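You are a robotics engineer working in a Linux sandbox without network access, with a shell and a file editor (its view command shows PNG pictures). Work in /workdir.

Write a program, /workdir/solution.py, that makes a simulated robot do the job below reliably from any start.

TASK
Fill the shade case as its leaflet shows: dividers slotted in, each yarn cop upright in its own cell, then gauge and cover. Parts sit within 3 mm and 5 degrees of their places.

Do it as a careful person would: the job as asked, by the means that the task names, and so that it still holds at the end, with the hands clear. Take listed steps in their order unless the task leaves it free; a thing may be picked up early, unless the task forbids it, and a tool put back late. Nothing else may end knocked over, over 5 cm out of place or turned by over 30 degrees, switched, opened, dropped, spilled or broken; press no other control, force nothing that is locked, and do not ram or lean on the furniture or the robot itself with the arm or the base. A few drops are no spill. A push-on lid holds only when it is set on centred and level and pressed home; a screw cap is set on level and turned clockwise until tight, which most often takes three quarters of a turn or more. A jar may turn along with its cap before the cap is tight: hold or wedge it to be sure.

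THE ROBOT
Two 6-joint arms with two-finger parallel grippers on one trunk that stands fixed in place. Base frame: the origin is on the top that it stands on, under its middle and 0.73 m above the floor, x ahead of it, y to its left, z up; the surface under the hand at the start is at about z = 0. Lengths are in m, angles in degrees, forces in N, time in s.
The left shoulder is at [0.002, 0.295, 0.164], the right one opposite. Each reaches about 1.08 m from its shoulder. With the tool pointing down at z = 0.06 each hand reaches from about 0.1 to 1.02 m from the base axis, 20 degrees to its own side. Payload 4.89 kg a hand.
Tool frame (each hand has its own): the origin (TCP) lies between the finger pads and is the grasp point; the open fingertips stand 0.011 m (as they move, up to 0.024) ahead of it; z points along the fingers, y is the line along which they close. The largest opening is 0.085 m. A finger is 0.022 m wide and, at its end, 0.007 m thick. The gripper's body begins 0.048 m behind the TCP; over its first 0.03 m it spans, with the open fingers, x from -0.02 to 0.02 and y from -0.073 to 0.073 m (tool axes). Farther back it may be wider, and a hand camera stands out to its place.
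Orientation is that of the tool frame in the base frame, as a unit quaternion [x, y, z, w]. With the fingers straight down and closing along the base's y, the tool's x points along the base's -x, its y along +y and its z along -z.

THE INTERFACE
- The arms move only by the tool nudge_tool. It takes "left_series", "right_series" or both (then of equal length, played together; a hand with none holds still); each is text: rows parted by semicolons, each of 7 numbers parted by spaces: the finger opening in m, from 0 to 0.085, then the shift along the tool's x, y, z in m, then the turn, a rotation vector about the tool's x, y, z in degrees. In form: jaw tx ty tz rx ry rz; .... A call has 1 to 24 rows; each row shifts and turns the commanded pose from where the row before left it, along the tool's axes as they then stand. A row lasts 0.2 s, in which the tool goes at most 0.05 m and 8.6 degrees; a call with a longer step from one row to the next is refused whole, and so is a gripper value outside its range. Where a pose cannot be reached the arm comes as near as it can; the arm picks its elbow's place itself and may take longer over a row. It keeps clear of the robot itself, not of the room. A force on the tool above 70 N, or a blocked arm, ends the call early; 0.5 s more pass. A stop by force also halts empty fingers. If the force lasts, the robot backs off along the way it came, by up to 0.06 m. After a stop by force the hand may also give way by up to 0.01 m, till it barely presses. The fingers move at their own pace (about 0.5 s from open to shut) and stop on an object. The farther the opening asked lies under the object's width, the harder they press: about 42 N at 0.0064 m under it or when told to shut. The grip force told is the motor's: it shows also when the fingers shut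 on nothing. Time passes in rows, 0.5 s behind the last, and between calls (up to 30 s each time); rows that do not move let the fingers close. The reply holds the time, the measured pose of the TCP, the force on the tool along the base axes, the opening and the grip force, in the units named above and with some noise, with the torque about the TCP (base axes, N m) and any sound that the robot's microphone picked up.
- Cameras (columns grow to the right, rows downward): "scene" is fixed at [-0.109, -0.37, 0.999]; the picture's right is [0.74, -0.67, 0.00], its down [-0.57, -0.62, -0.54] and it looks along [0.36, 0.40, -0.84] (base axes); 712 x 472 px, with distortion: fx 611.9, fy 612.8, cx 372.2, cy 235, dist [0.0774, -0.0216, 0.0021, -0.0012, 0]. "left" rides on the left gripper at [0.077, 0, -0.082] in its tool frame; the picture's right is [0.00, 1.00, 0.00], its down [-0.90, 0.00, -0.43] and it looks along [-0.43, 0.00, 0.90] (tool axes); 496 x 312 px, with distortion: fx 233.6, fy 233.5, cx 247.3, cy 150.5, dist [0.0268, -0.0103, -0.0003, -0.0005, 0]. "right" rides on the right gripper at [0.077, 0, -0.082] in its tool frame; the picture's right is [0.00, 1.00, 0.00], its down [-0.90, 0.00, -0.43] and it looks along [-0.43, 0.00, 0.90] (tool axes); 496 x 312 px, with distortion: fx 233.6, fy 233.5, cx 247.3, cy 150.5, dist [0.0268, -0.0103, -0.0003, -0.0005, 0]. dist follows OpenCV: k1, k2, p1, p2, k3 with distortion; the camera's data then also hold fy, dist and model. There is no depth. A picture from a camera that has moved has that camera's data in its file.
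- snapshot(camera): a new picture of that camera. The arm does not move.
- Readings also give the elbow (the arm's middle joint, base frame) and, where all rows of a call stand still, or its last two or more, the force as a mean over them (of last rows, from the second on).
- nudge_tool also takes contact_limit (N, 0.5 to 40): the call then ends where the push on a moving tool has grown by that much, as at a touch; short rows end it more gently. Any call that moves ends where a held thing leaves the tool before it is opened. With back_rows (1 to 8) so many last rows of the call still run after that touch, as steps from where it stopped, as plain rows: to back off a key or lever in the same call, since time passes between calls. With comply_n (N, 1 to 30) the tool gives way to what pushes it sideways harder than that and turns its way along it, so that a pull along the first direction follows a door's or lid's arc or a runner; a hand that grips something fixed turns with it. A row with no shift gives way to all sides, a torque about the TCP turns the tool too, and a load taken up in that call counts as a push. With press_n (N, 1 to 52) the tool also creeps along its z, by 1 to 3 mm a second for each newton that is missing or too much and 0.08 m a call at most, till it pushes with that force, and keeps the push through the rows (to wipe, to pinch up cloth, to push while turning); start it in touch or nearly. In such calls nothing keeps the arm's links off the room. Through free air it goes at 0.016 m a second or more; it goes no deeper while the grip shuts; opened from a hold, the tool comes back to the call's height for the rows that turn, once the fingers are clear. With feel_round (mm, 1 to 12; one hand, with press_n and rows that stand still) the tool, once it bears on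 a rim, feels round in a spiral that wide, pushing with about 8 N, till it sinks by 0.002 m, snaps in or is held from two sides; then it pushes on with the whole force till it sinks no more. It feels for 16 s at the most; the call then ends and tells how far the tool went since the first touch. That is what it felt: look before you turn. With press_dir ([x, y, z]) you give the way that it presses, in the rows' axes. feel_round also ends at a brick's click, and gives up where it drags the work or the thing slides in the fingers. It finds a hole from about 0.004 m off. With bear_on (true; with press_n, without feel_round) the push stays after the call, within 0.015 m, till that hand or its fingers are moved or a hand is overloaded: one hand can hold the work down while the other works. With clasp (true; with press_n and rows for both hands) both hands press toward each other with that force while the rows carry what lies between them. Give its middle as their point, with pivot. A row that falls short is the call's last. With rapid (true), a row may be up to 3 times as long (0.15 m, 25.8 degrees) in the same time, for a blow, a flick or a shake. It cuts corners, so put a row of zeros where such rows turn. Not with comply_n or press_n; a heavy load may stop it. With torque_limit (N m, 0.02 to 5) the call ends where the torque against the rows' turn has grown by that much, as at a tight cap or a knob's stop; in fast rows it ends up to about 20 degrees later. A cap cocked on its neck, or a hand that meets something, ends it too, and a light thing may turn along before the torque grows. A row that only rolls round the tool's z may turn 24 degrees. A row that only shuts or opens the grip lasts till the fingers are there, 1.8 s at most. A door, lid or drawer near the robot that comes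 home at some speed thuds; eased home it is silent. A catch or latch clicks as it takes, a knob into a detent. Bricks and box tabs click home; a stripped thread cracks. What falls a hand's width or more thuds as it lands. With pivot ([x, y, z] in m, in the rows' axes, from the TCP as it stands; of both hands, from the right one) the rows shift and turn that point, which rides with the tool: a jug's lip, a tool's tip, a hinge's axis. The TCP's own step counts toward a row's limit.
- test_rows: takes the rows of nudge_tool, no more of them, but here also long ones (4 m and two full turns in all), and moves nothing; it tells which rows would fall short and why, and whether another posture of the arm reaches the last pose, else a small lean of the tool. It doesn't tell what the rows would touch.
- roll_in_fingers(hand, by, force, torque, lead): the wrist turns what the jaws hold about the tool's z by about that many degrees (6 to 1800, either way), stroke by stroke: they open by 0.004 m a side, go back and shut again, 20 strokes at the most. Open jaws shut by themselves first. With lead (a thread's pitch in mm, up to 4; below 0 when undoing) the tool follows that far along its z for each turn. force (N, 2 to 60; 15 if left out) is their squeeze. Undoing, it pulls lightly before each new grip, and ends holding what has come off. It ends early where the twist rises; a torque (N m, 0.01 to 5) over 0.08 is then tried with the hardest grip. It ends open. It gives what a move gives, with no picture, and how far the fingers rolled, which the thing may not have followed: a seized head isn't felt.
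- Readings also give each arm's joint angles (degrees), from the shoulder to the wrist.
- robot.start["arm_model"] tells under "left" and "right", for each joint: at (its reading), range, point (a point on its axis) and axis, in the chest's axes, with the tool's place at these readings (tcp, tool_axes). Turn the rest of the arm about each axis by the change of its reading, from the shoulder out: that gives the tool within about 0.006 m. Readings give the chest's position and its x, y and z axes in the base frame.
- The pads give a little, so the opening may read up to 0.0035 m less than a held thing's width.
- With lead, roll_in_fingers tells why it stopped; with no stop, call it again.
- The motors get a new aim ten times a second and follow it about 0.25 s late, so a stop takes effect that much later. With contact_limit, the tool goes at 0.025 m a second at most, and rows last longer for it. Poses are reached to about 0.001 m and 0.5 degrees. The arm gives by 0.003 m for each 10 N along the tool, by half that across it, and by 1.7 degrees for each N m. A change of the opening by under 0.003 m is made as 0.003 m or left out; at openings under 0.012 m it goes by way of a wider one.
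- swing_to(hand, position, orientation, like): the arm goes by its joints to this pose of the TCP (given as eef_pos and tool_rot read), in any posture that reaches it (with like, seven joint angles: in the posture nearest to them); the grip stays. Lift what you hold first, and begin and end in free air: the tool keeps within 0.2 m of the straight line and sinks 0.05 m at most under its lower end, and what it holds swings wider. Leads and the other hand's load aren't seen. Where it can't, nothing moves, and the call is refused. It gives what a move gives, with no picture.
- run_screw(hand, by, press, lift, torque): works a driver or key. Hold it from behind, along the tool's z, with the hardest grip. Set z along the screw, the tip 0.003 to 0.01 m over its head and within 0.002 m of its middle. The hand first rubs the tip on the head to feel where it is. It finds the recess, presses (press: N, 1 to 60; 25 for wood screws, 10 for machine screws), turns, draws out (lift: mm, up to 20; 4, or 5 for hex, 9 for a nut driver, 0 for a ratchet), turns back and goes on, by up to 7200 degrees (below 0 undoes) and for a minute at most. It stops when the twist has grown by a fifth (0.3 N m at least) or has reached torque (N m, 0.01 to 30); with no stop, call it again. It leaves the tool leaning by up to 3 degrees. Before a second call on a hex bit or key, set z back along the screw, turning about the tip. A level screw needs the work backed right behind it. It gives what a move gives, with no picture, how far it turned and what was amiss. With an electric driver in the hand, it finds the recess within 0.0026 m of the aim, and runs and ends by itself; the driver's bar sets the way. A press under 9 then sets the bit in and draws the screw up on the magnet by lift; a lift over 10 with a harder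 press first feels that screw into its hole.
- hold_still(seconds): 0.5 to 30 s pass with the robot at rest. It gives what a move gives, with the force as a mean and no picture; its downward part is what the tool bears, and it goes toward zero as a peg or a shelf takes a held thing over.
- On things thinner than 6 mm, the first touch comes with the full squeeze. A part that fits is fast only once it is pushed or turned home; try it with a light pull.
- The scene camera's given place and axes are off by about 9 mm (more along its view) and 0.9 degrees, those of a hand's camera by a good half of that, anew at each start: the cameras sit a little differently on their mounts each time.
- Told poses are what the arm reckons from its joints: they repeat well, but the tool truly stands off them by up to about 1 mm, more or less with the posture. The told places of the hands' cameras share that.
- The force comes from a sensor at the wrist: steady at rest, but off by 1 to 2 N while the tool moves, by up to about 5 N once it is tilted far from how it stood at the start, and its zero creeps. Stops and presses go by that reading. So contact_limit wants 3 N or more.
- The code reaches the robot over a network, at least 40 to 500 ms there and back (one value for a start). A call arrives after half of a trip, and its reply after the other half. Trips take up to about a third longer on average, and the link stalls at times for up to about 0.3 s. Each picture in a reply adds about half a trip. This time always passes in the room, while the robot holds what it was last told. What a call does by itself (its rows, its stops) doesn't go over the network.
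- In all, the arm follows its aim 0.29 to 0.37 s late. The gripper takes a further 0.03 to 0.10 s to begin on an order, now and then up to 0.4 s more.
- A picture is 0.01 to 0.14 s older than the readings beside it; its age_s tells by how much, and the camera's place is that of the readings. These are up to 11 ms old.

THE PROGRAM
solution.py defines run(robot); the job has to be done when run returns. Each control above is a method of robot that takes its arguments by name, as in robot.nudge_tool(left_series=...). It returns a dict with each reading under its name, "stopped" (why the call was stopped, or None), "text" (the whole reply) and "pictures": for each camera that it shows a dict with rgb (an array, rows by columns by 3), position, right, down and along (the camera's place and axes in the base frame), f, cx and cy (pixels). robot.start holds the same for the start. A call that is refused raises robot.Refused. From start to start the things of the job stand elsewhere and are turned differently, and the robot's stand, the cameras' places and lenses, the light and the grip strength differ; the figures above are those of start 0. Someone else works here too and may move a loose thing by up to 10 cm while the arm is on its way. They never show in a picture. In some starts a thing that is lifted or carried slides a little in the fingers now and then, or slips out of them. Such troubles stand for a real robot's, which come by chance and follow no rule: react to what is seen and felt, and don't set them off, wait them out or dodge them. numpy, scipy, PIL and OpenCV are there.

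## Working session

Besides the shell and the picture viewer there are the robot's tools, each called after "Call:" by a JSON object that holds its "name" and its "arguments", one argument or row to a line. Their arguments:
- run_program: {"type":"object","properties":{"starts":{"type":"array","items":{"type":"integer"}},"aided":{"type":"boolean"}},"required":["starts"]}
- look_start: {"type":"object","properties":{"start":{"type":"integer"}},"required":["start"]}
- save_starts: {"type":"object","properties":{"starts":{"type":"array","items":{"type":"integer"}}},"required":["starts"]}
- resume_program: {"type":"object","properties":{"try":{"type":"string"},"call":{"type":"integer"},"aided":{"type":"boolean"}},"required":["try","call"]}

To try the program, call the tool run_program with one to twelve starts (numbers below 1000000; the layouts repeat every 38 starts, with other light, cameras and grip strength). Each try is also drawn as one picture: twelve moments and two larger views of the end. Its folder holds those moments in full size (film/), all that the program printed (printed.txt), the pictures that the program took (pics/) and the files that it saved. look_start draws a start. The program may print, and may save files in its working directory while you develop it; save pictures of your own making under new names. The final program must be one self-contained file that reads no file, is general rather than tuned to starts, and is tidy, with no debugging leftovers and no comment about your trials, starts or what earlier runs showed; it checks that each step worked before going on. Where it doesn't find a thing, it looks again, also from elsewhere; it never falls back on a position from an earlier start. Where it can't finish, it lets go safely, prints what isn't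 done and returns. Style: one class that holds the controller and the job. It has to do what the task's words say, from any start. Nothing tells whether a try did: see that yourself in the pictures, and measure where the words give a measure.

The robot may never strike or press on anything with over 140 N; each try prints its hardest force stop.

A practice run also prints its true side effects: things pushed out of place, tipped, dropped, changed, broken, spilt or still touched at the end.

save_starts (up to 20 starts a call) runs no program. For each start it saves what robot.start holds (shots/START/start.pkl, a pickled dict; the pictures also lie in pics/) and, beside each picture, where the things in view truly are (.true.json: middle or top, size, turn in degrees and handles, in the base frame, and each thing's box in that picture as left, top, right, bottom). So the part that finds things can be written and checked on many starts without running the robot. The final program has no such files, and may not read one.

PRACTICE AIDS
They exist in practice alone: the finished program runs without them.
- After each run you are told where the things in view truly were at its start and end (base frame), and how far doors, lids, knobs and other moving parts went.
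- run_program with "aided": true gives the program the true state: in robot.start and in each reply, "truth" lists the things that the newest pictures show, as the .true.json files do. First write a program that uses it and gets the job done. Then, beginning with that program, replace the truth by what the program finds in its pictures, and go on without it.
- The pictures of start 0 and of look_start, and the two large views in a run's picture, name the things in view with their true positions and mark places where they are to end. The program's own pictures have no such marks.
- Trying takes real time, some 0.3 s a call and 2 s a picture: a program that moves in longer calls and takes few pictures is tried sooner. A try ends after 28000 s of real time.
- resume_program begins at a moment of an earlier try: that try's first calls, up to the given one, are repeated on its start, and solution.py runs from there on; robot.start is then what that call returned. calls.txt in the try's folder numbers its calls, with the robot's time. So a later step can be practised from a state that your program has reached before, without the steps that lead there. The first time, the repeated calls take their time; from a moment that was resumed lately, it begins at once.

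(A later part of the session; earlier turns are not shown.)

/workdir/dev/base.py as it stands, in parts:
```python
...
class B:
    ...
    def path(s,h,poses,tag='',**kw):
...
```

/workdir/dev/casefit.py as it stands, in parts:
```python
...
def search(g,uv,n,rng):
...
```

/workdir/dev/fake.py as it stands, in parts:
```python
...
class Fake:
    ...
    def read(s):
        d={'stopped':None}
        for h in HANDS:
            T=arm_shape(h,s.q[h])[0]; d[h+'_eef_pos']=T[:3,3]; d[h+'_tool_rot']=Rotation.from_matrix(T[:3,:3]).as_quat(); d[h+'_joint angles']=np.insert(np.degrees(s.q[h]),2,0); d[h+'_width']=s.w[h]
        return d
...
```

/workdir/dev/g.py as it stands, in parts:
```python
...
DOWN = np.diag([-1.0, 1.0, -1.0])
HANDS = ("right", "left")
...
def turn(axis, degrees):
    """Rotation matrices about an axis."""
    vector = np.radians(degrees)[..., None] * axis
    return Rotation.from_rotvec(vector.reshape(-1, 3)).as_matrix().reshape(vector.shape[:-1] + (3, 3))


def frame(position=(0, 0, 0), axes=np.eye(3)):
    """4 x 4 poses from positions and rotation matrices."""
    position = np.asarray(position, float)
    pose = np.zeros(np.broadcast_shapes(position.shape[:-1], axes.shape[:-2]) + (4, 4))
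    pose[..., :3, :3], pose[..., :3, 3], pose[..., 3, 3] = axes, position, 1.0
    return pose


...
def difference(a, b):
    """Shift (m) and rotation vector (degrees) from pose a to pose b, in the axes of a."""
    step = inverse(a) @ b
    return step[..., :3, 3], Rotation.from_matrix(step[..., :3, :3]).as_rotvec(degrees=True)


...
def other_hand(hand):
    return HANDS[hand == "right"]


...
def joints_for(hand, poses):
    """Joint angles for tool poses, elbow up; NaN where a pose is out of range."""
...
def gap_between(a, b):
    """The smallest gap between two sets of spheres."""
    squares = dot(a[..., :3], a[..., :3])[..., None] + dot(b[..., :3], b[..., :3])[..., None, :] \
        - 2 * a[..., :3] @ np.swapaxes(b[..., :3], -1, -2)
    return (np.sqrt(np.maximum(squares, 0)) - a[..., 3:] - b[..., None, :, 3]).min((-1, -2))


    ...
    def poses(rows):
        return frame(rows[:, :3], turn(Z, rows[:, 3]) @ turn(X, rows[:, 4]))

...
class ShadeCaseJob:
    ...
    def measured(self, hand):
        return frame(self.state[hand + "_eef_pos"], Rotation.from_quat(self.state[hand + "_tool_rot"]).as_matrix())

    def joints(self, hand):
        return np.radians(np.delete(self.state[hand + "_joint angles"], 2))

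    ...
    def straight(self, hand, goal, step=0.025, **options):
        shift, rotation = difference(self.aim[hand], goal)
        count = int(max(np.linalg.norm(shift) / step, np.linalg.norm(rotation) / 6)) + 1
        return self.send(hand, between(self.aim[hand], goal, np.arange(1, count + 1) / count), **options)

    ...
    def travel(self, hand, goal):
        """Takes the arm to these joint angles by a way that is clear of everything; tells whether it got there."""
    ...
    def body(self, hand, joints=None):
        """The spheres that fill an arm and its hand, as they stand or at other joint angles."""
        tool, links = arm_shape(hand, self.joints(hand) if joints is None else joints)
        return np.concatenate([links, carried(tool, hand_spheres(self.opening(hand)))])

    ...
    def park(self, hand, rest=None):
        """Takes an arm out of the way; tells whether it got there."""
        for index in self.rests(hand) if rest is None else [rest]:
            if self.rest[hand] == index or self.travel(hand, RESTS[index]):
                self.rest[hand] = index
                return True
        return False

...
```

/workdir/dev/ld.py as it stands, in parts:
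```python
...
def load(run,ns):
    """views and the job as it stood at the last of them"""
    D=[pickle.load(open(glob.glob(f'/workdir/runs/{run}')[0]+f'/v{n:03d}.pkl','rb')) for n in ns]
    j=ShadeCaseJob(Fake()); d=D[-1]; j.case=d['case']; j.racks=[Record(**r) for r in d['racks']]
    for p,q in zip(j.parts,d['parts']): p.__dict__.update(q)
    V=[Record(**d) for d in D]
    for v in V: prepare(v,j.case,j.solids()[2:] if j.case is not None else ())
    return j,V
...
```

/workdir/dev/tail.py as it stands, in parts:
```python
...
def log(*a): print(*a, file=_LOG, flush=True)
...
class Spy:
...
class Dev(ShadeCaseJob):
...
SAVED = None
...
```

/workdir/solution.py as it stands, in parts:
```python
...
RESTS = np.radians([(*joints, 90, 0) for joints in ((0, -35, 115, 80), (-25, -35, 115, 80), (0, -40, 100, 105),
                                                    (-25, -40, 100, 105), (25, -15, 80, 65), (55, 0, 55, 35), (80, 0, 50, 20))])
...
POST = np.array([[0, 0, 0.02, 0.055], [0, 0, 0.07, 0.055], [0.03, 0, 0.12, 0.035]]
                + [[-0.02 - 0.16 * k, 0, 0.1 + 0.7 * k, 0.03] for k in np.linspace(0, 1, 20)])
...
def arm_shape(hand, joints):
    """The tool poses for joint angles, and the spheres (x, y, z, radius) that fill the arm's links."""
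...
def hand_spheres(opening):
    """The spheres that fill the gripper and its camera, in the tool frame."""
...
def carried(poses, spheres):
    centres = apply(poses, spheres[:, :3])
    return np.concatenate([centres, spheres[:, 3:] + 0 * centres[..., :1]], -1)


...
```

```bash
cd /workdir; grep SHORT runs/022_*/log.txt | cut -c10-260 | head -60
```

```text
start1/log.txt:   SHORT straight<pick<install<run  left [ -0.6  -6.9 -70.9] q [ 71.  59.  37. 101.  88. -23.] F [0.1, -0.3, 0.3]
start1/log.txt:   SHORT straight<pick<install<run  left [ -1.1  -6.8 -68.6] q [ 71.  60.  37. 101.  88. -23.] F [-0.2, -0.1, 0.3]
start1/log.txt:   SHORT straight<pick<install<run  left [ -0.6  -6.  -70.5] q [ 71.  59.  37. 101.  88. -23.] F [0.1, -0.3, 0.8]
start1/log.txt:   SHORT straight<pick<install<run  left [ -0.6  -6.8 -78. ] q [ 71.  60.  35. 100.  88. 157.] F [0.3, -0.5, 0.5]
start1/log.txt:   SHORT straight<pick<install<run  left [ -0.6  -6.2 -79.1] q [ 71.  59.  36. 100.  88. 157.] F [0.1, -0.5, 0.8]
start1/log.txt:   SHORT straight<pick<install<run  left [ -0.4  -6.3 -71.9] q [ 71.  59.  37. 101.  88. -23.] F [-0.1, -0.2, 0.6]
start1/log.txt:   SHORT straight<pick<install<run  left [ -0.6  -6.9 -78.3] q [ 71.  59.  36. 100.  88. -23.] F [-0.3, -0.4, 0.9]
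start1/log.txt:   SHORT straight<pick<install<run  left [ -0.9  -6.4 -67.3] q [ 71.  59.  37. 101.  88. -24.] F [0.2, 0.0, 1.1]
start1/log.txt:   SHORT straight<pick<install<run  left [ -0.7  -6.5 -77.4] q [ 71.  59.  36. 100.  88. 157.] F [0.3, 0.0, 0.7]
start1/log.txt:   SHORT straight<pick<install<run  left [ -0.5  -7.  -73.9] q [ 71.  59.  37. 101.  88. 157.] F [0.1, -0.7, 0.7]
start1/log.txt:   SHORT straight<pick<install<run  left [ -1.5  -8.7 -23.7] q [ 69.  53.  62. 133.  82. -23.] F [0.9, -0.7, 0.7]
start1/log.txt:   SHORT straight<pick<install<run  left [ -0.7  -9.1 -24. ] q [ 69.  53.  63. 134.  82. -24.] F [0.8, -0.1, 0.3]
start1/log.txt:   SHORT straight<pick<install<run  left [ -0.7  -6.4 -77.5] q [ 71.  60.  35.  99.  88. 157.] F [0.5, -0.4, 1.0]
start1/log.txt:   SHORT straight<pick<install<run  left [ -1.3  -7.  -77.7] q [ 71.  59.  36. 100.  88. 157.] F [0.3, -0.2, 0.2]
start11/log.txt:   SHORT straight<pick<install<run stopped in row 6 (right hand): the held thing left the tool; left [ 0.4  0.1 14.7] q [ 23.  22. 110. 148.  58. 118.] F [-0.6, 1.2, -0.2]
start13/log.txt:   SHORT travel<go<carry<put stopped in row 8 (right hand): the held thing left the tool; left [-101.4  158.   -26.4] q [ -4.  -6. 128. 116.  47.  63.] F [2.0, -1.1, -1.9]
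start13/log.txt:   SHORT straight<pick<install<run  left [ 64.4  -0.4 -91.4] q [ 97.  35.  84. 114. 125.  97.] F [1.4, 0.6, -0.1]
start13/log.txt:   SHORT straight<pick<install<run  left [ 64.8  -0.1 -93.2] q [ 97.  34.  84. 114. 125.  98.] F [1.3, 0.9, 0.0]
start13/log.txt:   SHORT travel<go<pick<install  left [-7.2  0.8 -5. ] q [ 96.  34.  83. 113. 125.  98.] F [1.1, 0.8, -0.1]
start13/log.txt:   SHORT straight<pick<install<run  left [ 66.9  -1.4 -94.4] q [ 97.  34.  83. 113. 124. -82.] F [1.2, 0.7, 0.8]
start13/log.txt:   SHORT straight<pick<install<run  left [ 66.8  -0.9 -96. ] q [ 97.  34.  84. 113. 125. -82.] F [1.6, 0.6, 0.1]
start13/log.txt:   SHORT straight<pick<install<run  left [ 67.3  -0.8 -94.6] q [ 97.  34.  83. 113. 125. -82.] F [1.5, 0.6, 0.1]
start13/log.txt:   SHORT travel<go<carry<put  left [ 55.1 -48.8  -9.5] q [  71.   60.   42.  116.  140. -108.] F [1.9, 1.1, -0.6]
start15/log.txt:   SHORT travel<go<carry<put stopped in row 8 (right hand): the held thing left the tool; left [  27.4 -155.9  -24.1] q [ 54.  31.  77. 108.  90. -36.] F [-0.4, 0.1, 0.0]
start16/log.txt:   SHORT straight<pick<install<run stopped in row 6 (left hand): the force on the tool changed  left [-0.   0.3 -0.3] q [ 80.  15. 158. 195. 122.  78.] F [-0.6, 0.6, 2.2]
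start17/log.txt:   SHORT straight<pick<install<run  left [ -0.3  -3.3 -34.9] q [ 71.  60.  41. 106.  89. -20.] F [-0.3, 0.3, 0.4]
start17/log.txt:   SHORT straight<pick<install<run  left [  0.2  -4.  -39.1] q [ 71.  60.  40. 105.  88. 161.] F [-0.6, 0.2, 0.1]
start17/log.txt:   SHORT straight<pick<install<run  left [ -0.5  -3.9 -39.1] q [ 71.  60.  40. 105.  88. 161.] F [-0.4, -0.3, 0.6]
start17/log.txt:   SHORT straight<pick<install<run  left [ -0.1  -2.4 -30.5] q [ 71.  60.  42. 107.  88. -20.] F [-0.2, -0.4, 0.5]
start17/log.txt:   SHORT straight<pick<install<run  left [  0.3  -3.5 -35.5] q [ 71.  60.  41. 105.  88. -20.] F [-0.5, 0.3, 0.6]
start17/log.txt:   SHORT straight<pick<install<run  left [ -0.8  -2.9 -30.5] q [ 71.  60.  42. 106.  88. -20.] F [-0.4, -0.2, 1.0]
start17/log.txt:   SHORT straight<pick<install<run  left [  0.1  -3.4 -34.4] q [ 71.  60.  41. 106.  88. 160.] F [-0.3, -0.4, 1.0]
start17/log.txt:   SHORT straight<pick<install<run  left [ -0.7  -9.1 -23.3] q [ 69.  52.  64. 134.  83. -20.] F [-0.6, -0.2, 1.1]
start28/log.txt:   SHORT straight<pick<install<run  left [ 14.2 -19.3 -75.4] q [ 79.  28.  97. 142.  98.  82.] F [0.2, 1.3, 0.9]
start28/log.txt:   SHORT straight<pick<install<run  left [ 13.9 -18.9 -71.8] q [ 79.  29.  97. 142.  98.  82.] F [0.1, 1.6, 0.9]
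start28/log.txt:   SHORT straight<pick<install<run  left [ 16.6 -20.9 -80.4] q [ 79.  28.  97. 141.  98.  82.] F [0.4, 1.3, 0.7]
start28/log.txt:   SHORT straight<pick<install<run  left [ 14.6 -19.3 -76.5] q [ 79.  28.  97. 142.  98.  82.] F [0.1, 1.4, 0.2]
start28/log.txt:   SHORT straight<pick<install<run  left [ 15.8 -20.  -79.4] q [ 79.  28.  97. 141.  98.  82.] F [0.1, 1.2, 0.1]
start28/log.txt:   SHORT straight<pick<install<run  left [ 14.1 -19.5 -71.1] q [ 79.  29.  97. 142.  98.  82.] F [0.3, 1.4, 0.5]
start28/log.txt:   SHORT straight<pick<install<run  left [ 13.6 -18.5 -73. ] q [ 79.  29.  97. 142.  98.  82.] F [0.1, 0.9, 0.5]
start3/log.txt:   SHORT travel<go<carry<put stopped in row 10 (left hand): the held thing left the tool; left [114.3 119.2  -6.3] q [ 75.  29.  85.  99. 129.  26.] F [-0.1, 0.0, -0.3]
start3/log.txt:   SHORT straight<pick<install<run  left [  0.2  -2.6 -20.8] q [ 70.  61.  40. 106.  88. -21.] F [-0.4, -0.9, 0.2]
start3/log.txt:   SHORT straight<pick<install<run  left [ -0.1  -2.6 -19.7] q [ 70.  61.  40. 107.  88. -22.] F [0.0, -0.8, 0.6]
start3/log.txt:   SHORT straight<pick<install<run  left [ -0.2  -2.1 -23.2] q [ 70.  61.  40. 106.  88. 159.] F [-0.2, -0.6, 0.2]
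start3/log.txt:   SHORT straight<pick<install<run  left [ -0.8  -2.1 -18.3] q [ 70.  62.  40. 107.  88. -21.] F [-0.2, -0.7, -0.1]
start3/log.txt:   SHORT straight<pick<install<run  left [  0.7  -1.8 -23. ] q [ 70.  62.  40. 106.  88. -22.] F [-0.2, -0.8, 0.3]
start3/log.txt:   SHORT straight<pick<install<run stopped in row 7 (right hand): the force on the tool changed left [-0.6 -0.8 -1.2] q [ 15.   1. 155. 125. 133. -68.] F [-2.9, -0.2, -0.8]
start3/log.txt:   SHORT straight<pick<install<run  left [  0.   -2.4 -24.6] q [ 70.  62.  40. 106.  88. 158.] F [0.0, -0.9, 0.2]
start3/log.txt:   SHORT straight<pick<install<run  left [ -0.9  -2.3 -20.7] q [ 70.  62.  40. 106.  88. -22.] F [-0.3, -0.9, 0.9]
start3/log.txt:   SHORT straight<pick<install<run  left [  0.6  -1.6 -21.5] q [ 70.  62.  40. 106.  88. -22.] F [-0.4, -0.7, 0.7]
start33/log.txt:   SHORT travel<go<pick<install  left [-18.7  -3.5 -12.9] q [ 83.  31.  84. 118. 110.  82.] F [-0.2, 0.0, 0.1]
start33/log.txt:   SHORT straight<pick<install<run  left [ 20.6   0.1 -29.3] q [ 88.  39.  88. 129. 125.  87.] F [-1.0, -0.5, -0.1]
start33/log.txt:   SHORT straight<pick<install<run  left [ 32.6  -1.1 -92. ] q [ 84.  32.  84. 118. 110.  84.] F [-0.2, -0.4, -0.2]
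start33/log.txt:   SHORT straight<pick<install<run  left [ 32.1  -0.2 -88.6] q [ 84.  32.  84. 119. 110.  84.] F [-0.5, -0.2, 0.3]
start33/log.txt:   SHORT straight<pick<install<run  left [ 31.1  -0.2 -86. ] q [ 84.  33.  85. 120. 110.  83.] F [-0.6, -0.4, 0.4]
start33/log.txt:   SHORT straight<pick<install<run  left [ 3.1 -0.5 -8. ] q [ 82.  38.  89. 130. 110.  81.] F [-0.9, -0.3, 0.2]
start33/log.txt:   SHORT straight<pick<install<run  left [ 22.2  -0.4 -32. ] q [ 88.  39.  88. 129. 125.  87.] F [-0.9, -0.9, 0.0]
start8/log.txt:   SHORT straight<pick<install<run stopped in row 4 (left hand): the force on the tool changed  left [ 15.5  -8.3 -26.8] q [ 66.  35. 104. 169. 110.  30.] F [-1.5, 0.9, 2.3]
```

```bash
cd /workdir; ls runs/022_start1 | grep -v '^v[0-9]' ; grep -n -B3 -A3 -m2 SHORT runs/022_start1/log.txt | cut -c1-240; tail -5 runs/022_start1/calls.txt | cut -c1-300; grep -h AUDIT runs/022_*/*.txt | head -3; tail -3 runs/022_start10/log.txt | cut -c1-250; cat runs/022_start10/printed.txt
```

```text
calls.txt
film
film.png
log.txt
pics
printed.txt
solution.py
189-   verify v35 right short divider True sh0.93/56 [-1.8 -0.2 -0.4] err[-0.9  0.4 -0.5] tilt0/0
190-[306 630s] PLAN red cop [ 210.2 -448.9   18. ] ['left lay lean-95 cost10.4'] cpu1.2
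191-   confirm v36 red cop True sh1.00/48 moved [-2.   0.8  0. ] err[0.2 0.9 0. ] tilt90/90
192:   SHORT straight<pick<install<run  left [ -0.6  -6.9 -70.9] q [ 71.  59.  37. 101.  88. -23.] F [0.1, -0.3, 0.3]
193-   pick None None
194-[323 674s] identify v37-39 cpu0 missing: [] red cop [ 208.9 -449.3   18. ] z0.00
195-[323 674s] PLAN red cop [ 208.9 -449.3   18. ] ['left lay lean-95 cost11.6'] cpu1.1
196-   confirm v40 red cop True sh1.00/48 moved [-0.8  0.9  0. ] err[0.1 0.6 0. ] tilt90/90
197:   SHORT straight<pick<install<run  left [ -1.1  -6.8 -68.6] q [ 71.  60.  37. 101.  88. -23.] F [-0.2, -0.1, 0.3]
198-   pick None None
199-[338 714s] identify v41-43 cpu0 missing: [] red cop [ 208.7 -449.4   18. ] z0.00
200-[338 714s] PLAN red cop [ 208.7 -449.4   18. ] ['left lay lean-95 cost12.6'] cpu1.0
531 1206.1 s nudge_tool
532 1210.7 s nudge_tool
533 1215.2 s nudge_tool
534 1215.5 s snapshot
535 1219.1 s nudge_tool
   down True [-0.3 -0.4  1. ]
   verify v86 cover True sh0.75/176 [ 1.  -1.1  0.3] 
[683 1526s] END []
The case is filled and covered.
```

```bash
cd /workdir/dev; cat ld.py resume.py build.sh; cat > t_short.py <<'E'
import sys; sys.path.insert(0,'/workdir')
from solution import *
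np.set_printoptions(suppress=True,precision=3,linewidth=200)
for q in ([71,59,37,101,88,-23],[69,53,62,133,82,-23],[97,35,84,114,125,97],[71,60,42,116,140,-108],[71,60,41,106,89,-20],[79,28,97,142,98,82],[70,61,40,106,88,-21],[83,31,84,118,110,82],[88,39,88,129,125,87],[82,38,89,130,110,81]):
    tool,links=arm_shape('left',np.radians(q))
    sp=np.r_[links,carried(tool,hand_spheres(0.052))]
    d=np.linalg.norm(sp[:,None,:3]-POST[:,:3],axis=-1)-sp[:,None,3]-POST[:,3]
    i,j=np.unravel_index(d.argmin(),d.shape)
    out=[f'post {d.min():.3f} i{i} j{j}']
    for r in RESTS[:2]:
        o=arm_shape('right',r)[1]
        d=np.linalg.norm(sp[:,None,:3]-o[:,:3],axis=-1)-sp[:,None,3]-o[:,3]
        i,j=np.unravel_index(d.argmin(),d.shape); out.append(f'other {d.min():.3f} i{i} j{j} {sp[i]}')
    print(q,tool[:3,3],*out)
E
python t_short.py; rm -f log.txt
```

```text
from fake import *
def load(run,ns):
    """views and the job as it stood at the last of them"""
    D=[pickle.load(open(glob.glob(f'/workdir/runs/{run}')[0]+f'/v{n:03d}.pkl','rb')) for n in ns]
    j=ShadeCaseJob(Fake()); d=D[-1]; j.case=d['case']; j.racks=[Record(**r) for r in d['racks']]
    for p,q in zip(j.parts,d['parts']): p.__dict__.update(q)
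    V=[Record(**d) for d in D]
    for v in V: prepare(v,j.case,j.solids()[2:] if j.case is not None else ())
    return j,V
def draw(v,pose,kind,col=(255,0,255),im=None):
    im=v.rgb.copy() if im is None else im
    pts=YARN if kind=='cop' else hull(kind)[:,:3]
    for p in project(v,apply(pose,pts)): cv2.circle(im,(int(round(p[0])),int(round(p[1]))),0,col,-1)
    return im
def show(run,ns,c=3,sc=1.0):
    tile([pickle.load(open(glob.glob(f'/workdir/runs/{run}')[0]+f'/v{n:03d}.pkl','rb'))['rgb'][::-1,::-1] for n in ns],c,sc,ns)
if __name__=='__main__': show(sys.argv[1],list(eval(sys.argv[2])),int(sys.argv[3]) if len(sys.argv)>3 else 3,float(sys.argv[4]) if len(sys.argv)>4 else 1.0)
# resume.py run view [skip first true_up]: builds solution.py with the job's state at that picture; prints the call
import sys,pickle,glob,base64,os,numpy as np
run,n=sys.argv[1],int(sys.argv[2]); L=lambda k:pickle.load(open(f'/workdir/runs/{run}/v{k:03d}.pkl','rb'))
d=L(n); mount={}
for k in range(n,11,-1):
    e=L(k); mount.setdefault(e['hand'],np.linalg.inv(e['told'])@e['pose'])
    if len(mount)==2: break
s=dict(case=d['case'],mount=mount,racks=d['racks'],parts=d['parts'],skip=len(sys.argv)>3)
open('/workdir/dev/saved.py','w').write(f'SAVED = {base64.b64encode(pickle.dumps(s))!r}\n'+(open(os.environ['EXTRA']).read() if 'EXTRA' in os.environ else ''))
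os.system('/workdir/dev/build.sh dev/saved.py')
print('held',d['held'],'call',[l.split()[0] for l in open(f'/workdir/runs/{run}/calls.txt') if 'snapshot' in l][n-1])
#!/bin/bash
cd /workdir; if [ "$1" = final ]; then cat src/*.py > solution.py; else cat src/*.py dev/tail.py $1 > solution.py; fi; python -c "import ast;ast.parse(open('solution.py').read())" && wc -l solution.py
[71, 59, 37, 101, 88, -23] [ 0.21  -0.454  0.11 ] post 0.023 i19 j10 other 0.015 i77 j4 [ 0.157 -0.437  0.182  0.014] other 0.015 i77 j4 [ 0.157 -0.437  0.182  0.014]
[69, 53, 62, 133, 82, -23] [ 0.213 -0.447  0.057] post 0.041 i19 j11 other 0.017 i69 j3 [ 0.16  -0.425  0.128  0.014] other -0.009 i32 j7 [ 0.176 -0.257  0.247  0.045]
[97, 35, 84, 114, 125, 97] [-0.017 -0.245  0.116] post 0.013 i24 j11 other -0.017 i44 j9 [-0.036 -0.246  0.212  0.023] other -0.019 i28 j12 [ 0.006 -0.164  0.322  0.045]
[71, 60, 42, 116, 140, -108] [ 0.397 -0.401  0.168] post 0.022 i19 j10 other 0.059 i32 j6 [ 0.171 -0.314  0.29   0.045] other 0.018 i32 j8 [ 0.171 -0.314  0.29   0.045]
[71, 60, 41, 106, 89, -20] [ 0.214 -0.451  0.069] post 0.022 i19 j10 other 0.017 i77 j3 [ 0.159 -0.438  0.141  0.014] other 0.017 i77 j3 [ 0.159 -0.438  0.141  0.014]
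[79, 28, 97, 142, 98, 82] [ 0.092 -0.273  0.114] post 0.056 i32 j8 other -0.058 i61 j7 [ 0.079 -0.271  0.187  0.025] other -0.066 i38 j10 [ 0.058 -0.227  0.284  0.045]
[70, 61, 40, 106, 88, -21] [ 0.226 -0.453  0.063] post 0.028 i19 j10 other 0.030 i77 j3 [ 0.173 -0.439  0.135  0.014] other 0.030 i77 j3 [ 0.173 -0.439  0.135  0.014]
[83, 31, 84, 118, 110, 82] [ 0.093 -0.267  0.141] post 0.087 i32 j10 other -0.060 i75 j6 [ 0.077 -0.309  0.165  0.013] other -0.089 i39 j10 [ 0.043 -0.266  0.277  0.04 ]
[88, 39, 88, 129, 125, 87] [ 0.089 -0.267  0.064] post 0.056 i19 j14 other -0.077 i62 j7 [ 0.061 -0.266  0.173  0.023] other -0.032 i62 j8 [ 0.061 -0.266  0.173  0.023]
[82, 38, 89, 130, 110, 81] [ 0.105 -0.267  0.041] post 0.056 i19 j14 other -0.091 i40 j7 [ 0.064 -0.267  0.152  0.04 ] other -0.073 i36 j10 [ 0.023 -0.267  0.262  0.045]
```

```bash
cd /workdir/dev; cat > /tmp/x1.py <<'E'
def run(robot):
    import base64
    j = Dev(Spy(robot)); d = pickle.loads(base64.b64decode(SAVED)); j.case, j.mount = d['case'], d['mount']
    h='left'
    def test(poses,h=h):
        steps = np.hstack(difference(np.concatenate([j.measured(h)[None], poses[:-1]]), poses))
        text = "; ".join(" ".join(f"{value:.6f}" for value in (0.05, *step)) for step in steps)
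        r=robot.test_rows(**{h+'_series':text}); return r
    log(np.degrees(j.joints('left')),np.degrees(j.joints('right')))
    r=test(np.array([frame(-k*0.02*Z)@j.measured(h) for k in range(1,7)])); log(r.keys()); log(r['text'])
    j.jaw[h]=0.052
    j.straight(h,frame(-0.09*Z)@j.measured(h),contact_limit=5); log(j.state['text'])
E
EXTRA=/tmp/x1.py python resume.py 022_start1 36
```

```text
1839 solution.py
held None call 310
```

Call:
{"name": "resume_program", "arguments": {
  "try": "022_start1",
  "call": 310
}}

```text
start 1: the program ran to its end; ended at 648 s after 2 calls; force stops 0; side effects: none; picture: runs/023_start1/film.png
truly, at the start (base frame, m): long divider middle [0.225, 0.32, 0.026], turned -90.0 degrees; long divider middle [0.275, 0.32, 0.026], turned -90.0 degrees; short divider middle [0.42, -0.12, 0.026], turned 0.0 degrees; short divider middle [0.42, -0.16, 0.026], turned 0.0 degrees; short divider middle [0.42, -0.2, 0.026], turned 0.0 degrees; red yarn cop middle [0.208, -0.449, 0.018], turned 176.0 degrees; pink yarn cop middle [0.194, -0.108, 0.044], turned 149.0 degrees; orange yarn cop middle [0.286, -0.258, 0.044], turned 82.0 degrees; yellow yarn cop middle [0.434, -0.271, 0.044], turned -90.0 degrees; green yarn cop middle [0.122, -0.18, 0.018], turned -94.0 degrees; teal yarn cop middle [0.321, -0.442, 0.018], turned -180.0 degrees; blue yarn cop middle [0.257, -0.338, 0.044], turned 41.0 degrees; purple yarn cop middle [0.391, -0.453, 0.018], turned 2.0 degrees; white yarn cop middle [0.504, -0.273, 0.044], turned -14.0 degrees; grey yarn cop middle [0.382, -0.272, 0.044], turned -78.0 degrees; brown yarn cop middle [0.264, -0.177, 0.044], turned 16.0 degrees
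truly, at the end (base frame, m): long divider middle [0.379, 0.039, 0.032], turned -90.0 degrees; long divider middle [0.329, 0.039, 0.032], turned -90.0 degrees; short divider middle [0.354, 0.039, 0.032], turned 0.0 degrees; short divider middle [0.354, -0.01, 0.032], turned 0.0 degrees; short divider middle [0.354, 0.09, 0.032], turned 0.0 degrees; red yarn cop middle [0.208, -0.449, 0.018], turned 176.0 degrees; pink yarn cop middle [0.194, -0.108, 0.044], turned 149.0 degrees; orange yarn cop middle [0.286, -0.258, 0.044], turned 82.0 degrees; yellow yarn cop middle [0.434, -0.271, 0.044], turned -90.0 degrees; green yarn cop middle [0.122, -0.18, 0.018], turned -94.0 degrees; teal yarn cop middle [0.321, -0.442, 0.018], turned -180.0 degrees; blue yarn cop middle [0.257, -0.338, 0.044], turned 41.0 degrees; purple yarn cop middle [0.391, -0.453, 0.018], turned 2.0 degrees; white yarn cop middle [0.504, -0.273, 0.044], turned -14.0 degrees; grey yarn cop middle [0.382, -0.272, 0.044], turned -78.0 degrees; brown yarn cop middle [0.264, -0.177, 0.044], turned 16.0 degrees
```

```bash
cd /workdir; cat runs/023_start1/log.txt | cut -c1-900
```

```text
[ 70.9  58.6  35.6  98.8  88.  -22.4] [ -0.9 -40.  100.1 105.   89.2  -0.5]
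dict_keys(['stopped', 'text', 'left hand would fall short', 'pictures'])
left hand would fall short: row 3, 4, 5, 6 (row 3: the arm would meet the robot's body; short by 0.007 m and 0.0 degrees; no clear posture reaches the last pose from here; it does with the tool turned by [-20.0, 22.0, -2.0] degrees about the base axes)
   SHORT straight<run<<module><_run_code  left [  0.   -0.2 -38.3] q [ 71.  60.  40. 105.  88. -22.] F [0.1, 0.0, 0.5]
clock: 648.0
left_eef_pos: [0.2111, -0.4515, 0.0725]
left_tool_rot: [0.726, 0.686, -0.033, 0.03]
left_wrist_force: [0.1, 0.0, 0.5]
left_wrist_torque: [-0.02, 0.03, 0.04]
left_width: 0.0526
left_finger_force: 0.1
left_joint angles: [70.9, 60.0, 0.0, 40.4, 105.0, 88.0, -22.4]
left_elbow: [0.1739, 0.07, 0.3761]
left hand out of reach, approached as far as the arm can: row 3 (row 3: the arm would meet the robot's body; short by 0.015 m and 0.0 degrees)
right_eef_pos: [0.3701, -0.2872, 0.5845]
right_tool_rot: [0.0, 0.924, 0.002, 0.383]
right_wrist_force: [0.9, -0.3, 1.4]
right_wrist_torque: [0.1, 0.23, 0.02]
right_width: 0.0853
right_finger_force: 0.1
right_joint angles: [-0.9, -40.0, 0.0, 100.1, 105.0, 89.2, -0.5]
right_elbow: [-0.213, -0.4088, 0.489]
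left joints allow a turn about the tool's z of: [150.0, -40.0]
chest position: [0.0001, -0.0, 0.1641]
chest axes: [[1.0, 0.0, 0.0], [0.0, 1.0, 0.0], [0.0, 0.0, 1.0]]
```

View /workdir/runs/023_start1/film.png

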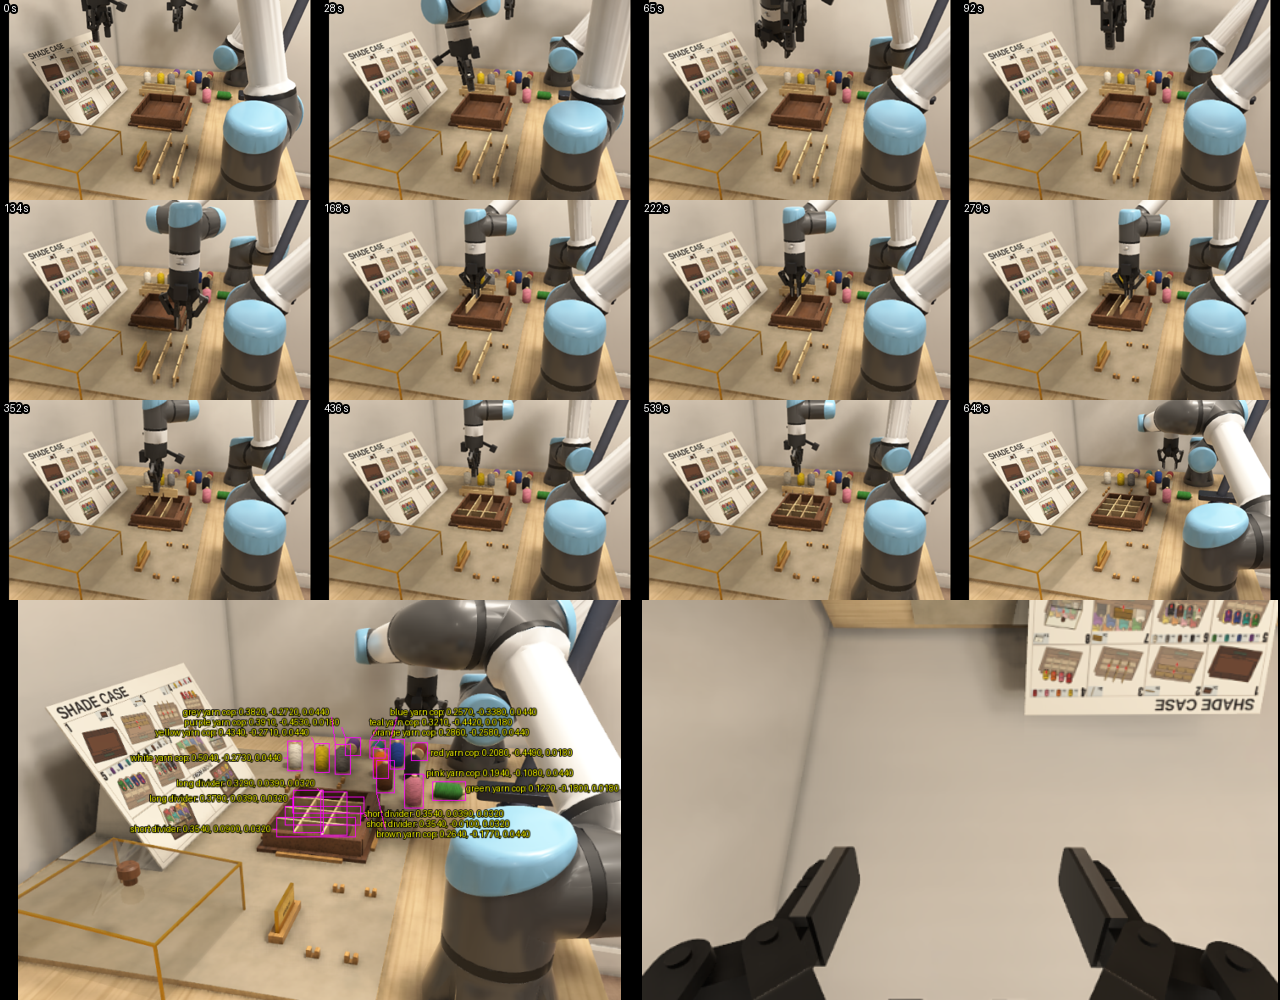

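```bash
cd /workdir/dev; cat > /tmp/x2.py <<'E'
def run(robot):
    import base64
    j = Dev(Spy(robot)); d = pickle.loads(base64.b64decode(SAVED)); j.case, j.mount = d['case'], d['mount']
    for p, q in zip(j.parts, d['parts']): p.__dict__.update({k: v for k, v in q.items() if k != 'home'})
    rng=np.random.default_rng(1); out=[]
    def test(h,qs):
        poses=arm_shape(h,qs)[0]
        steps = np.hstack(difference(np.concatenate([j.measured(h)[None], poses[:-1]]), poses))
        text = "; ".join(" ".join(f"{value:.6f}" for value in (0.052, *step)) for step in steps)
        try: r=robot.test_rows(**{h+'_series':text})
        except robot.Refused as e: return
        out.append((h,qs,j.joints(other_hand(h)),r['text']))
    def target(h):
        while True:
            p=np.array([rng.uniform(0.0,0.45),rng.uniform(-0.56,-0.1),rng.uniform(0.03,0.12)]) if h=='left' else np.array([rng.uniform(-0.02,0.35),rng.uniform(-0.6,0.4),rng.uniform(0.03,0.12)])
            R=turn(Z,rng.uniform(0,360))@turn(Y,rng.uniform(0,55))@turn(Z,rng.uniform(0,360))@DOWN
            q=joints_for(h,frame(p,R))
            if np.isfinite(q).all():
                sp=j.body(h,q); o=j.body(other_hand(h))
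                if min(gap_between(sp[8:],POST),gap_between(sp[8:],o),gap_between(sp[28:],sp[:16]))<0.02: return q
    j.jaw['left']=j.jaw['right']=0.052
    j.park('left',0)
    for rest in (0,2,3,4,6):
        if not j.park('right',rest): continue
        log('rest',rest,j.travel('left',np.radians([45,25,75,100,90,0])) or j.travel('left',np.radians([30,15,75,90,90,0])))
        for k in range(110):
            q=target('left'); test('left',j.joints('left')+(q-j.joints('left'))*np.linspace(0,1,25)[1:,None]**0.5)
        j.park('left',0)
    j.park('right',0)
    for k in range(250):
        q=target('right'); test('right',j.joints('right')+(q-j.joints('right'))*np.linspace(0,1,25)[1:,None]**0.5)
    pickle.dump(out,open('probe.pkl','wb'))
E
EXTRA=/tmp/x2.py python resume.py 022_start1 36
```

```text
1859 solution.py
held None call 310
```

Call:
{"name": "resume_program", "arguments": {
  "try": "022_start1",
  "call": 310
}}

```text
start 1: the program ran to its end; ended at 950 s after 818 calls; force stops 0; side effects: none; picture: runs/024_start1/film.png
truly, at the start (base frame, m): long divider middle [0.225, 0.32, 0.026], turned -90.0 degrees; long divider middle [0.275, 0.32, 0.026], turned -90.0 degrees; short divider middle [0.42, -0.12, 0.026], turned 0.0 degrees; short divider middle [0.42, -0.16, 0.026], turned 0.0 degrees; short divider middle [0.42, -0.2, 0.026], turned 0.0 degrees; red yarn cop middle [0.208, -0.449, 0.018], turned 176.0 degrees; pink yarn cop middle [0.194, -0.108, 0.044], turned 149.0 degrees; orange yarn cop middle [0.286, -0.258, 0.044], turned 82.0 degrees; yellow yarn cop middle [0.434, -0.271, 0.044], turned -90.0 degrees; green yarn cop middle [0.122, -0.18, 0.018], turned -94.0 degrees; teal yarn cop middle [0.321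, -0.442, 0.018], turned -180.0 degrees; blue yarn cop middle [0.257, -0.338, 0.044], turned 41.0 degrees; purple yarn cop middle [0.391, -0.453, 0.018], turned 2.0 degrees; white yarn cop middle [0.504, -0.273, 0.044], turned -14.0 degrees; grey yarn cop middle [0.382, -0.272, 0.044], turned -78.0 degrees; brown yarn cop middle [0.264, -0.177, 0.044], turned 16.0 degrees
truly, at the end (base frame, m): long divider middle [0.379, 0.039, 0.032], turned -90.0 degrees; long divider middle [0.329, 0.039, 0.032], turned -90.0 degrees; short divider middle [0.354, 0.039, 0.032], turned 0.0 degrees; short divider middle [0.354, -0.01, 0.032], turned 0.0 degrees; short divider middle [0.354, 0.09, 0.032], turned 0.0 degrees; red yarn cop middle [0.208, -0.449, 0.018], turned 176.0 degrees; pink yarn cop middle [0.194, -0.108, 0.044], turned 149.0 degrees; orange yarn cop middle [0.286, -0.258, 0.044], turned 82.0 degrees; yellow yarn cop middle [0.434, -0.271, 0.044], turned -90.0 degrees; green yarn cop middle [0.122, -0.18, 0.018], turned -94.0 degrees; teal yarn cop middle [0.321, -0.442, 0.018], turned -180.0 degrees; blue yarn cop middle [0.257, -0.338, 0.044], turned 41.0 degrees; purple yarn cop middle [0.391, -0.453, 0.018], turned 2.0 degrees; white yarn cop middle [0.504, -0.273, 0.044], turned -14.0 degrees; grey yarn cop middle [0.382, -0.272, 0.044], turned -78.0 degrees; brown yarn cop middle [0.264, -0.177, 0.044], turned 16.0 degrees
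```

```bash
cd /workdir/dev; grep rest ../runs/024_start1/log.txt; cat > t_probe.py <<'E'
import sys,pickle,re,collections; sys.path.insert(0,'/workdir')
exec(''.join(open(f'/workdir/src/{n}.py').read() for n in ('00_head','10_geom')))
np.set_printoptions(suppress=True,precision=3,linewidth=200)
D=pickle.load(open('/workdir/runs/024_start1/probe.pkl','rb'))
C=collections.Counter(); FREE=[];BLK=[]
for h,qs,oq,t in D:
    m=re.search(r'\(row (\d+): ([^;)]*)',t)
    if not m: C[h,'ok']+=1; FREE+=[(h,q,oq) for q in qs]; continue
    k=int(m.group(1))-1; C[h,m.group(2)]+=1
    FREE+=[(h,q,oq) for q in qs[:k]]; BLK.append((h,qs[k],oq,m.group(2),qs[k-1],t))
def gaps(h,q,oq):
    def body(h,q):
        t,l=arm_shape(h,q); return np.r_[l,carried(t,hand_spheres(0.052))]
    a,o=body(h,q),body(other_hand(h),oq); res=[]
    for A,B,i0 in ((a[8:],POST,8),(a[8:],o,8),(a[28:],a[:16],28)):
        d=np.linalg.norm(A[:,None,:3]-B[:,:3],axis=-1)-A[:,None,3]-B[:,3]; i,j=np.unravel_index(d.argmin(),d.shape); res.append((round(d.min()*1e3),int(i+i0),int(j)))
    return res
if __name__=='__main__':
    for k,v in C.items(): print(k,v)
    rows=[]
    for h,q,oq,why,q0,t in BLK:
        g=gaps(h,q,oq); rows.append((h,why[-14:],min(g[0][0],g[1][0]-12,g[2][0]-27),g,np.degrees(q).round()))
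    for h in HANDS:
        for why in set(r[1] for r in rows):
            R=sorted([r for r in rows if r[0]==h and r[1]==why],key=lambda r:-r[2])
            if R:
                print(h,why,len(R),np.percentile([r[2] for r in R],[10,50,90,100]))
                for r in R[:10]: print('   ',*r[2:])
E
python t_probe.py
```

```text
rest 0 True
rest 2 True
rest 3 True
rest 4 True
rest 6 True
('left', 'the arm would meet the other arm') 450
('left', 'ok') 41
('left', "the arm would meet the robot's body") 59
('right', 'ok') 45
('right', 'the arm would meet the other arm') 130
('right', "the arm would meet the robot's body") 75
right e robot's body 75 [-27. -15.  -6.   1.]
    1 [(1, 59, 5), (221, 51, 7), (148, 32, 10)] [ 74. -15. 136. 120.  90.  46.]
    -1 [(-1, 35, 8), (218, 35, 10), (145, 41, 6)] [ 78.  -4. 136. 111. 114.  24.]
    -2 [(-2, 17, 11), (221, 19, 11), (54, 54, 5)] [-65. -56. 138.  84. 104. -66.]
    -3 [(-3, 32, 9), (33, 41, 7), (250, 32, 13)] [ 81.  19. 108. 118. 126. 112.]
    -4 [(-4, 32, 10), (81, 35, 10), (238, 32, 13)] [ 81.  12. 113.  97. 118. -99.]
    -4 [(-4, 32, 8), (28, 77, 7), (241, 32, 13)] [  79.   21.  112.  128.  107. -104.]
    -5 [(241, 16, 13), (410, 16, 32), (22, 51, 5)] [-105.  -29.  154.  103.  105.  -99.]
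    -6 [(-6, 32, 7), (13, 59, 7), (227, 32, 12)] [ 77.  22. 119. 164. 117.  64.]
    -6 [(-6, 41, 2), (95, 51, 7), (183, 32, 11)] [ 77.   6. 129. 149. 111.  51.]
    -6 [(214, 19, 14), (405, 19, 32), (21, 57, 7)] [-49. -18. 146.  90.  86. -78.]
right  the other arm 130 [-39. -24.  -7.   5.]
    5 [(76, 32, 2), (17, 77, 7), (269, 32, 13)] [ 64.  36. 105. 174.  76. 156.]
    -1 [(106, 41, 2), (11, 49, 7), (245, 32, 13)] [ 54.  31. 112. 145.  39. -16.]
    -1 [(88, 19, 13), (11, 59, 6), (278, 32, 14)] [ 67.  36.  97. 161.  84.  10.]
    -1 [(44, 32, 10), (11, 44, 7), (264, 32, 15)] [ 78.  17.  99. 114.  97.  -4.]
    -2 [(111, 19, 14), (10, 59, 7), (271, 32, 15)] [ 69.  28.  94. 128. 100.  -2.]
    -3 [(117, 19, 14), (9, 41, 6), (270, 32, 15)] [ 67.  28.  94. 122.  89. 140.]
    -5 [(26, 32, 2), (7, 51, 7), (263, 32, 13)] [ 76.  33. 108. 175. 123.  -5.]
    -5 [(140, 19, 15), (7, 41, 8), (271, 32, 15)] [ 68.  22.  90. 108.  86.  95.]
    -6 [(62, 32, 8), (6, 41, 7), (256, 32, 13)] [ 73.  20. 107. 141. 103. 155.]
    -6 [(98, 59, 2), (6, 64, 7), (234, 32, 12)] [ 58.  20. 115. 139.  47. -73.]
left e robot's body 59 [-14.  -2.  24.  27.]
    27 [(27, 19, 9), (103, 32, 4), (310, 32, 15)] [ 70.  67.  22.  97. 112. -19.]
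    27 [(27, 19, 8), (77, 59, 3), (310, 32, 15)] [ 69.  69.  23.  92.  99. 140.]
    26 [(26, 19, 9), (46, 69, 5), (309, 32, 15)] [ 70.  65.  25.  91.  90. -71.]
    26 [(26, 19, 9), (40, 69, 3), (308, 32, 15)] [ 70.  66.  29.  93.  91. -36.]
    25 [(25, 19, 9), (63, 69, 3), (308, 32, 15)] [ 70.  64.  29.  89.  99. -53.]
    24 [(24, 19, 9), (66, 32, 4), (307, 32, 15)] [ 70.  64.  36. 114. 121.  88.]
    24 [(24, 19, 9), (53, 44, 4), (310, 32, 15)] [ 70.  65.  24.  82.  95. -82.]
    23 [(23, 19, 9), (64, 32, 8), (308, 32, 15)] [ 70.  64.  29. 100. 101. -35.]
    19 [(19, 19, 10), (31, 33, 4), (306, 32, 15)] [ 71.  62.  53. 150. 122.  91.]
    19 [(19, 19, 10), (70, 32, 4), (306, 32, 15)] [ 71.  61.  39. 120. 111. -82.]
left  the other arm 450 [-34. -17.  -3.  13.]
    13 [(88, 19, 11), (25, 59, 6), (291, 32, 15)] [ 62.  48.  67. 126.  61. 117.]
    13 [(104, 19, 11), (25, 67, 6), (294, 32, 15)] [ 59.  49.  57.  96.  56. -65.]
    12 [(41, 19, 12), (24, 59, 6), (295, 32, 15)] [ 70.  49.  57. 112. 105. 114.]
    11 [(103, 19, 11), (23, 57, 7), (292, 32, 15)] [ 59.  47.  60. 100.  59.  97.]
    11 [(111, 19, 11), (23, 57, 7), (295, 32, 15)] [58. 50. 57. 91. 49. 88.]
    8 [(57, 19, 12), (20, 58, 7), (297, 32, 15)] [ 68.  47.  53.  97.  94. 121.]
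    7 [(33, 19, 10), (19, 32, 7), (305, 32, 15)] [ 69.  59.  56. 150.  93.  41.]
    7 [(126, 19, 14), (19, 50, 7), (270, 32, 15)] [  65.   26.   96.  128.   82. -152.]
    7 [(123, 19, 14), (19, 75, 7), (276, 32, 15)] [ 60.  30.  89. 134.  75.   8.]
    6 [(79, 19, 13), (18, 77, 6), (281, 32, 15)] [ 67.  38.  78. 114.  89.  -2.]
```

```bash
cd /workdir/dev; cat > t_probe2.py <<'E'
from t_probe import *
import glob
G=lambda i:['col','sh','up','knee','fore','w1','w2','w3','hand'][np.searchsorted([5,8,16,20,28,32,35,39],i,side='right')]
tab=collections.defaultdict(list)
for h,q,oq,why,q0,t in BLK:
    g=gaps(h,q,oq)
    if 'other' in why: k=('other',G(g[1][1]),G(g[1][2]),g[1][2] if g[1][2]<8 else ''); v=g[1][0]
    elif g[0][0]<g[2][0]: k=('post',G(g[0][1])); v=g[0][0]
    else: k=('own',G(g[2][1]),G(g[2][2])); v=g[2][0]
    tab[k].append(v)
fr=collections.defaultdict(list)
for h,q,oq in FREE[::2]:
    g=gaps(h,q,oq)
    fr['other',G(g[1][1]),G(g[1][2]),g[1][2] if g[1][2]<8 else ''].append(g[1][0]); fr['post',G(g[0][1])].append(g[0][0]); fr['own',G(g[2][1]),G(g[2][2])].append(g[2][0])
for k in sorted(tab,key=str): print(k,len(tab[k]),'blocked top',sorted(tab[k])[-4:],'free low',sorted(fr[k])[:4])
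for run,q in ((1,[69,53,62,133,82,-23]),(13,[97,35,84,114,125,97]),(28,[79,28,97,142,98,82]),(33,[83,31,84,118,110,82]),(33,[88,39,88,129,125,87]),(33,[82,38,89,130,110,81])):
    t,l=arm_shape('left',np.radians(q)); a=np.r_[l,carried(t,hand_spheres(0.052))]
    best=min((pickle.load(open(f,'rb')) for f in glob.glob(f'/workdir/runs/022_start{run}/v*.pkl')),key=lambda d:np.abs(d['robot'][len(POST)+len(a):][:30,:3]-a[:30,:3]).sum())
    o=best['robot'][len(POST):len(POST)+len(a)]
    d=np.linalg.norm(a[8:,None,:3]-o[:,:3],axis=-1)-a[8:,None,3]-o[:,3]; i,j=np.unravel_index(d.argmin(),d.shape); print(run,q,round(d.min()*1e3),i+8,j,o[7],'post',gaps('left',np.radians(q),RESTS[0])[0])
E
python t_probe2.py
```

```text
('other', 'hand', 'col', 2) 2 blocked top [-17, 0] free low [12, 13, 18, 23]
('other', 'hand', 'col', 3) 15 blocked top [7, 9, 11, 12] free low [2, 3, 3, 9]
('other', 'hand', 'col', 4) 50 blocked top [14, 14, 14, 17] free low [-11, -9, -8, -7]
('other', 'hand', 'hand', '') 3 blocked top [-38, -26, -11] free low [-17, -13, -7, -2]
('other', 'hand', 'sh', 5) 13 blocked top [-5, 1, 3, 7] free low [-2, -1, 1, 3]
('other', 'hand', 'sh', 6) 26 blocked top [18, 24, 25, 25] free low [13, 18, 19, 21]
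('other', 'hand', 'sh', 7) 149 blocked top [19, 20, 23, 23] free low [-2, -1, -1, -1]
('other', 'hand', 'up', '') 5 blocked top [-6, 6, 7, 13] free low [12]
('other', 'w1', 'hand', '') 4 blocked top [-15, -12, -7, -3] free low [65, 116, 142]
('other', 'w2', 'hand', '') 120 blocked top [1, 3, 3, 4] free low [-6, -5, -5, -4]
('other', 'w2', 'sh', 6) 1 blocked top [9] free low [18, 38, 67]
('other', 'w2', 'sh', 7) 12 blocked top [9, 9, 9, 19] free low [0, 8, 9, 10]
('other', 'w2', 'up', '') 6 blocked top [10, 11, 15, 17] free low [25, 25, 27, 39]
('other', 'w3', 'col', 4) 4 blocked top [-17, -9, -8, 1] free low [3, 4, 5, 9]
('other', 'w3', 'hand', '') 153 blocked top [2, 2, 3, 9] free low [-15, -12, -7, -7]
('other', 'w3', 'sh', 7) 7 blocked top [3, 6, 8, 16] free low [5, 10, 11, 21]
('other', 'w3', 'up', '') 6 blocked top [-13, -6, -3, 6] free low [3, 8, 9, 12]
('other', 'w3', 'w3', '') 4 blocked top [-39, -24, -24, -18] free low [-14, 18, 33, 37]
('own', 'hand', 'col') 2 blocked top [12, 16] free low [31, 42, 49, 55]
('own', 'hand', 'sh') 31 blocked top [20, 20, 21, 22] free low [9, 10, 10, 10]
('post', 'hand') 28 blocked top [-6, -6, -5, 1] free low [-38, -35, -34, -33]
('post', 'knee') 44 blocked top [84, 88, 92, 102] free low [-11, -5, 0, 4]
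('post', 'w2') 26 blocked top [-3, -2, -2, -1] free low [-28, -28, -20, -18]
('post', 'w3') 3 blocked top [-15, -12, -1] free low [-3, -2, -1, 2]
1 [69, 53, 62, 133, 82, -23] 17 69 3 [ 0.062 -0.265  0.164  0.064] post (41, 19, 11)
13 [97, 35, 84, 114, 125, 97] 21 77 7 [-0.093 -0.393  0.164  0.064] post (13, 24, 11)
28 [79, 28, 97, 142, 98, 82] 12 41 7 [-0.067 -0.332  0.164  0.064] post (56, 32, 8)
33 [83, 31, 84, 118, 110, 82] 18 77 4 [-0.093 -0.393  0.164  0.064] post (87, 32, 10)
33 [88, 39, 88, 129, 125, 87] 17 69 3 [-0.093 -0.393  0.164  0.064] post (56, 19, 14)
33 [82, 38, 89, 130, 110, 81] 16 77 2 [-0.093 -0.393  0.164  0.064] post (56, 19, 14)
```

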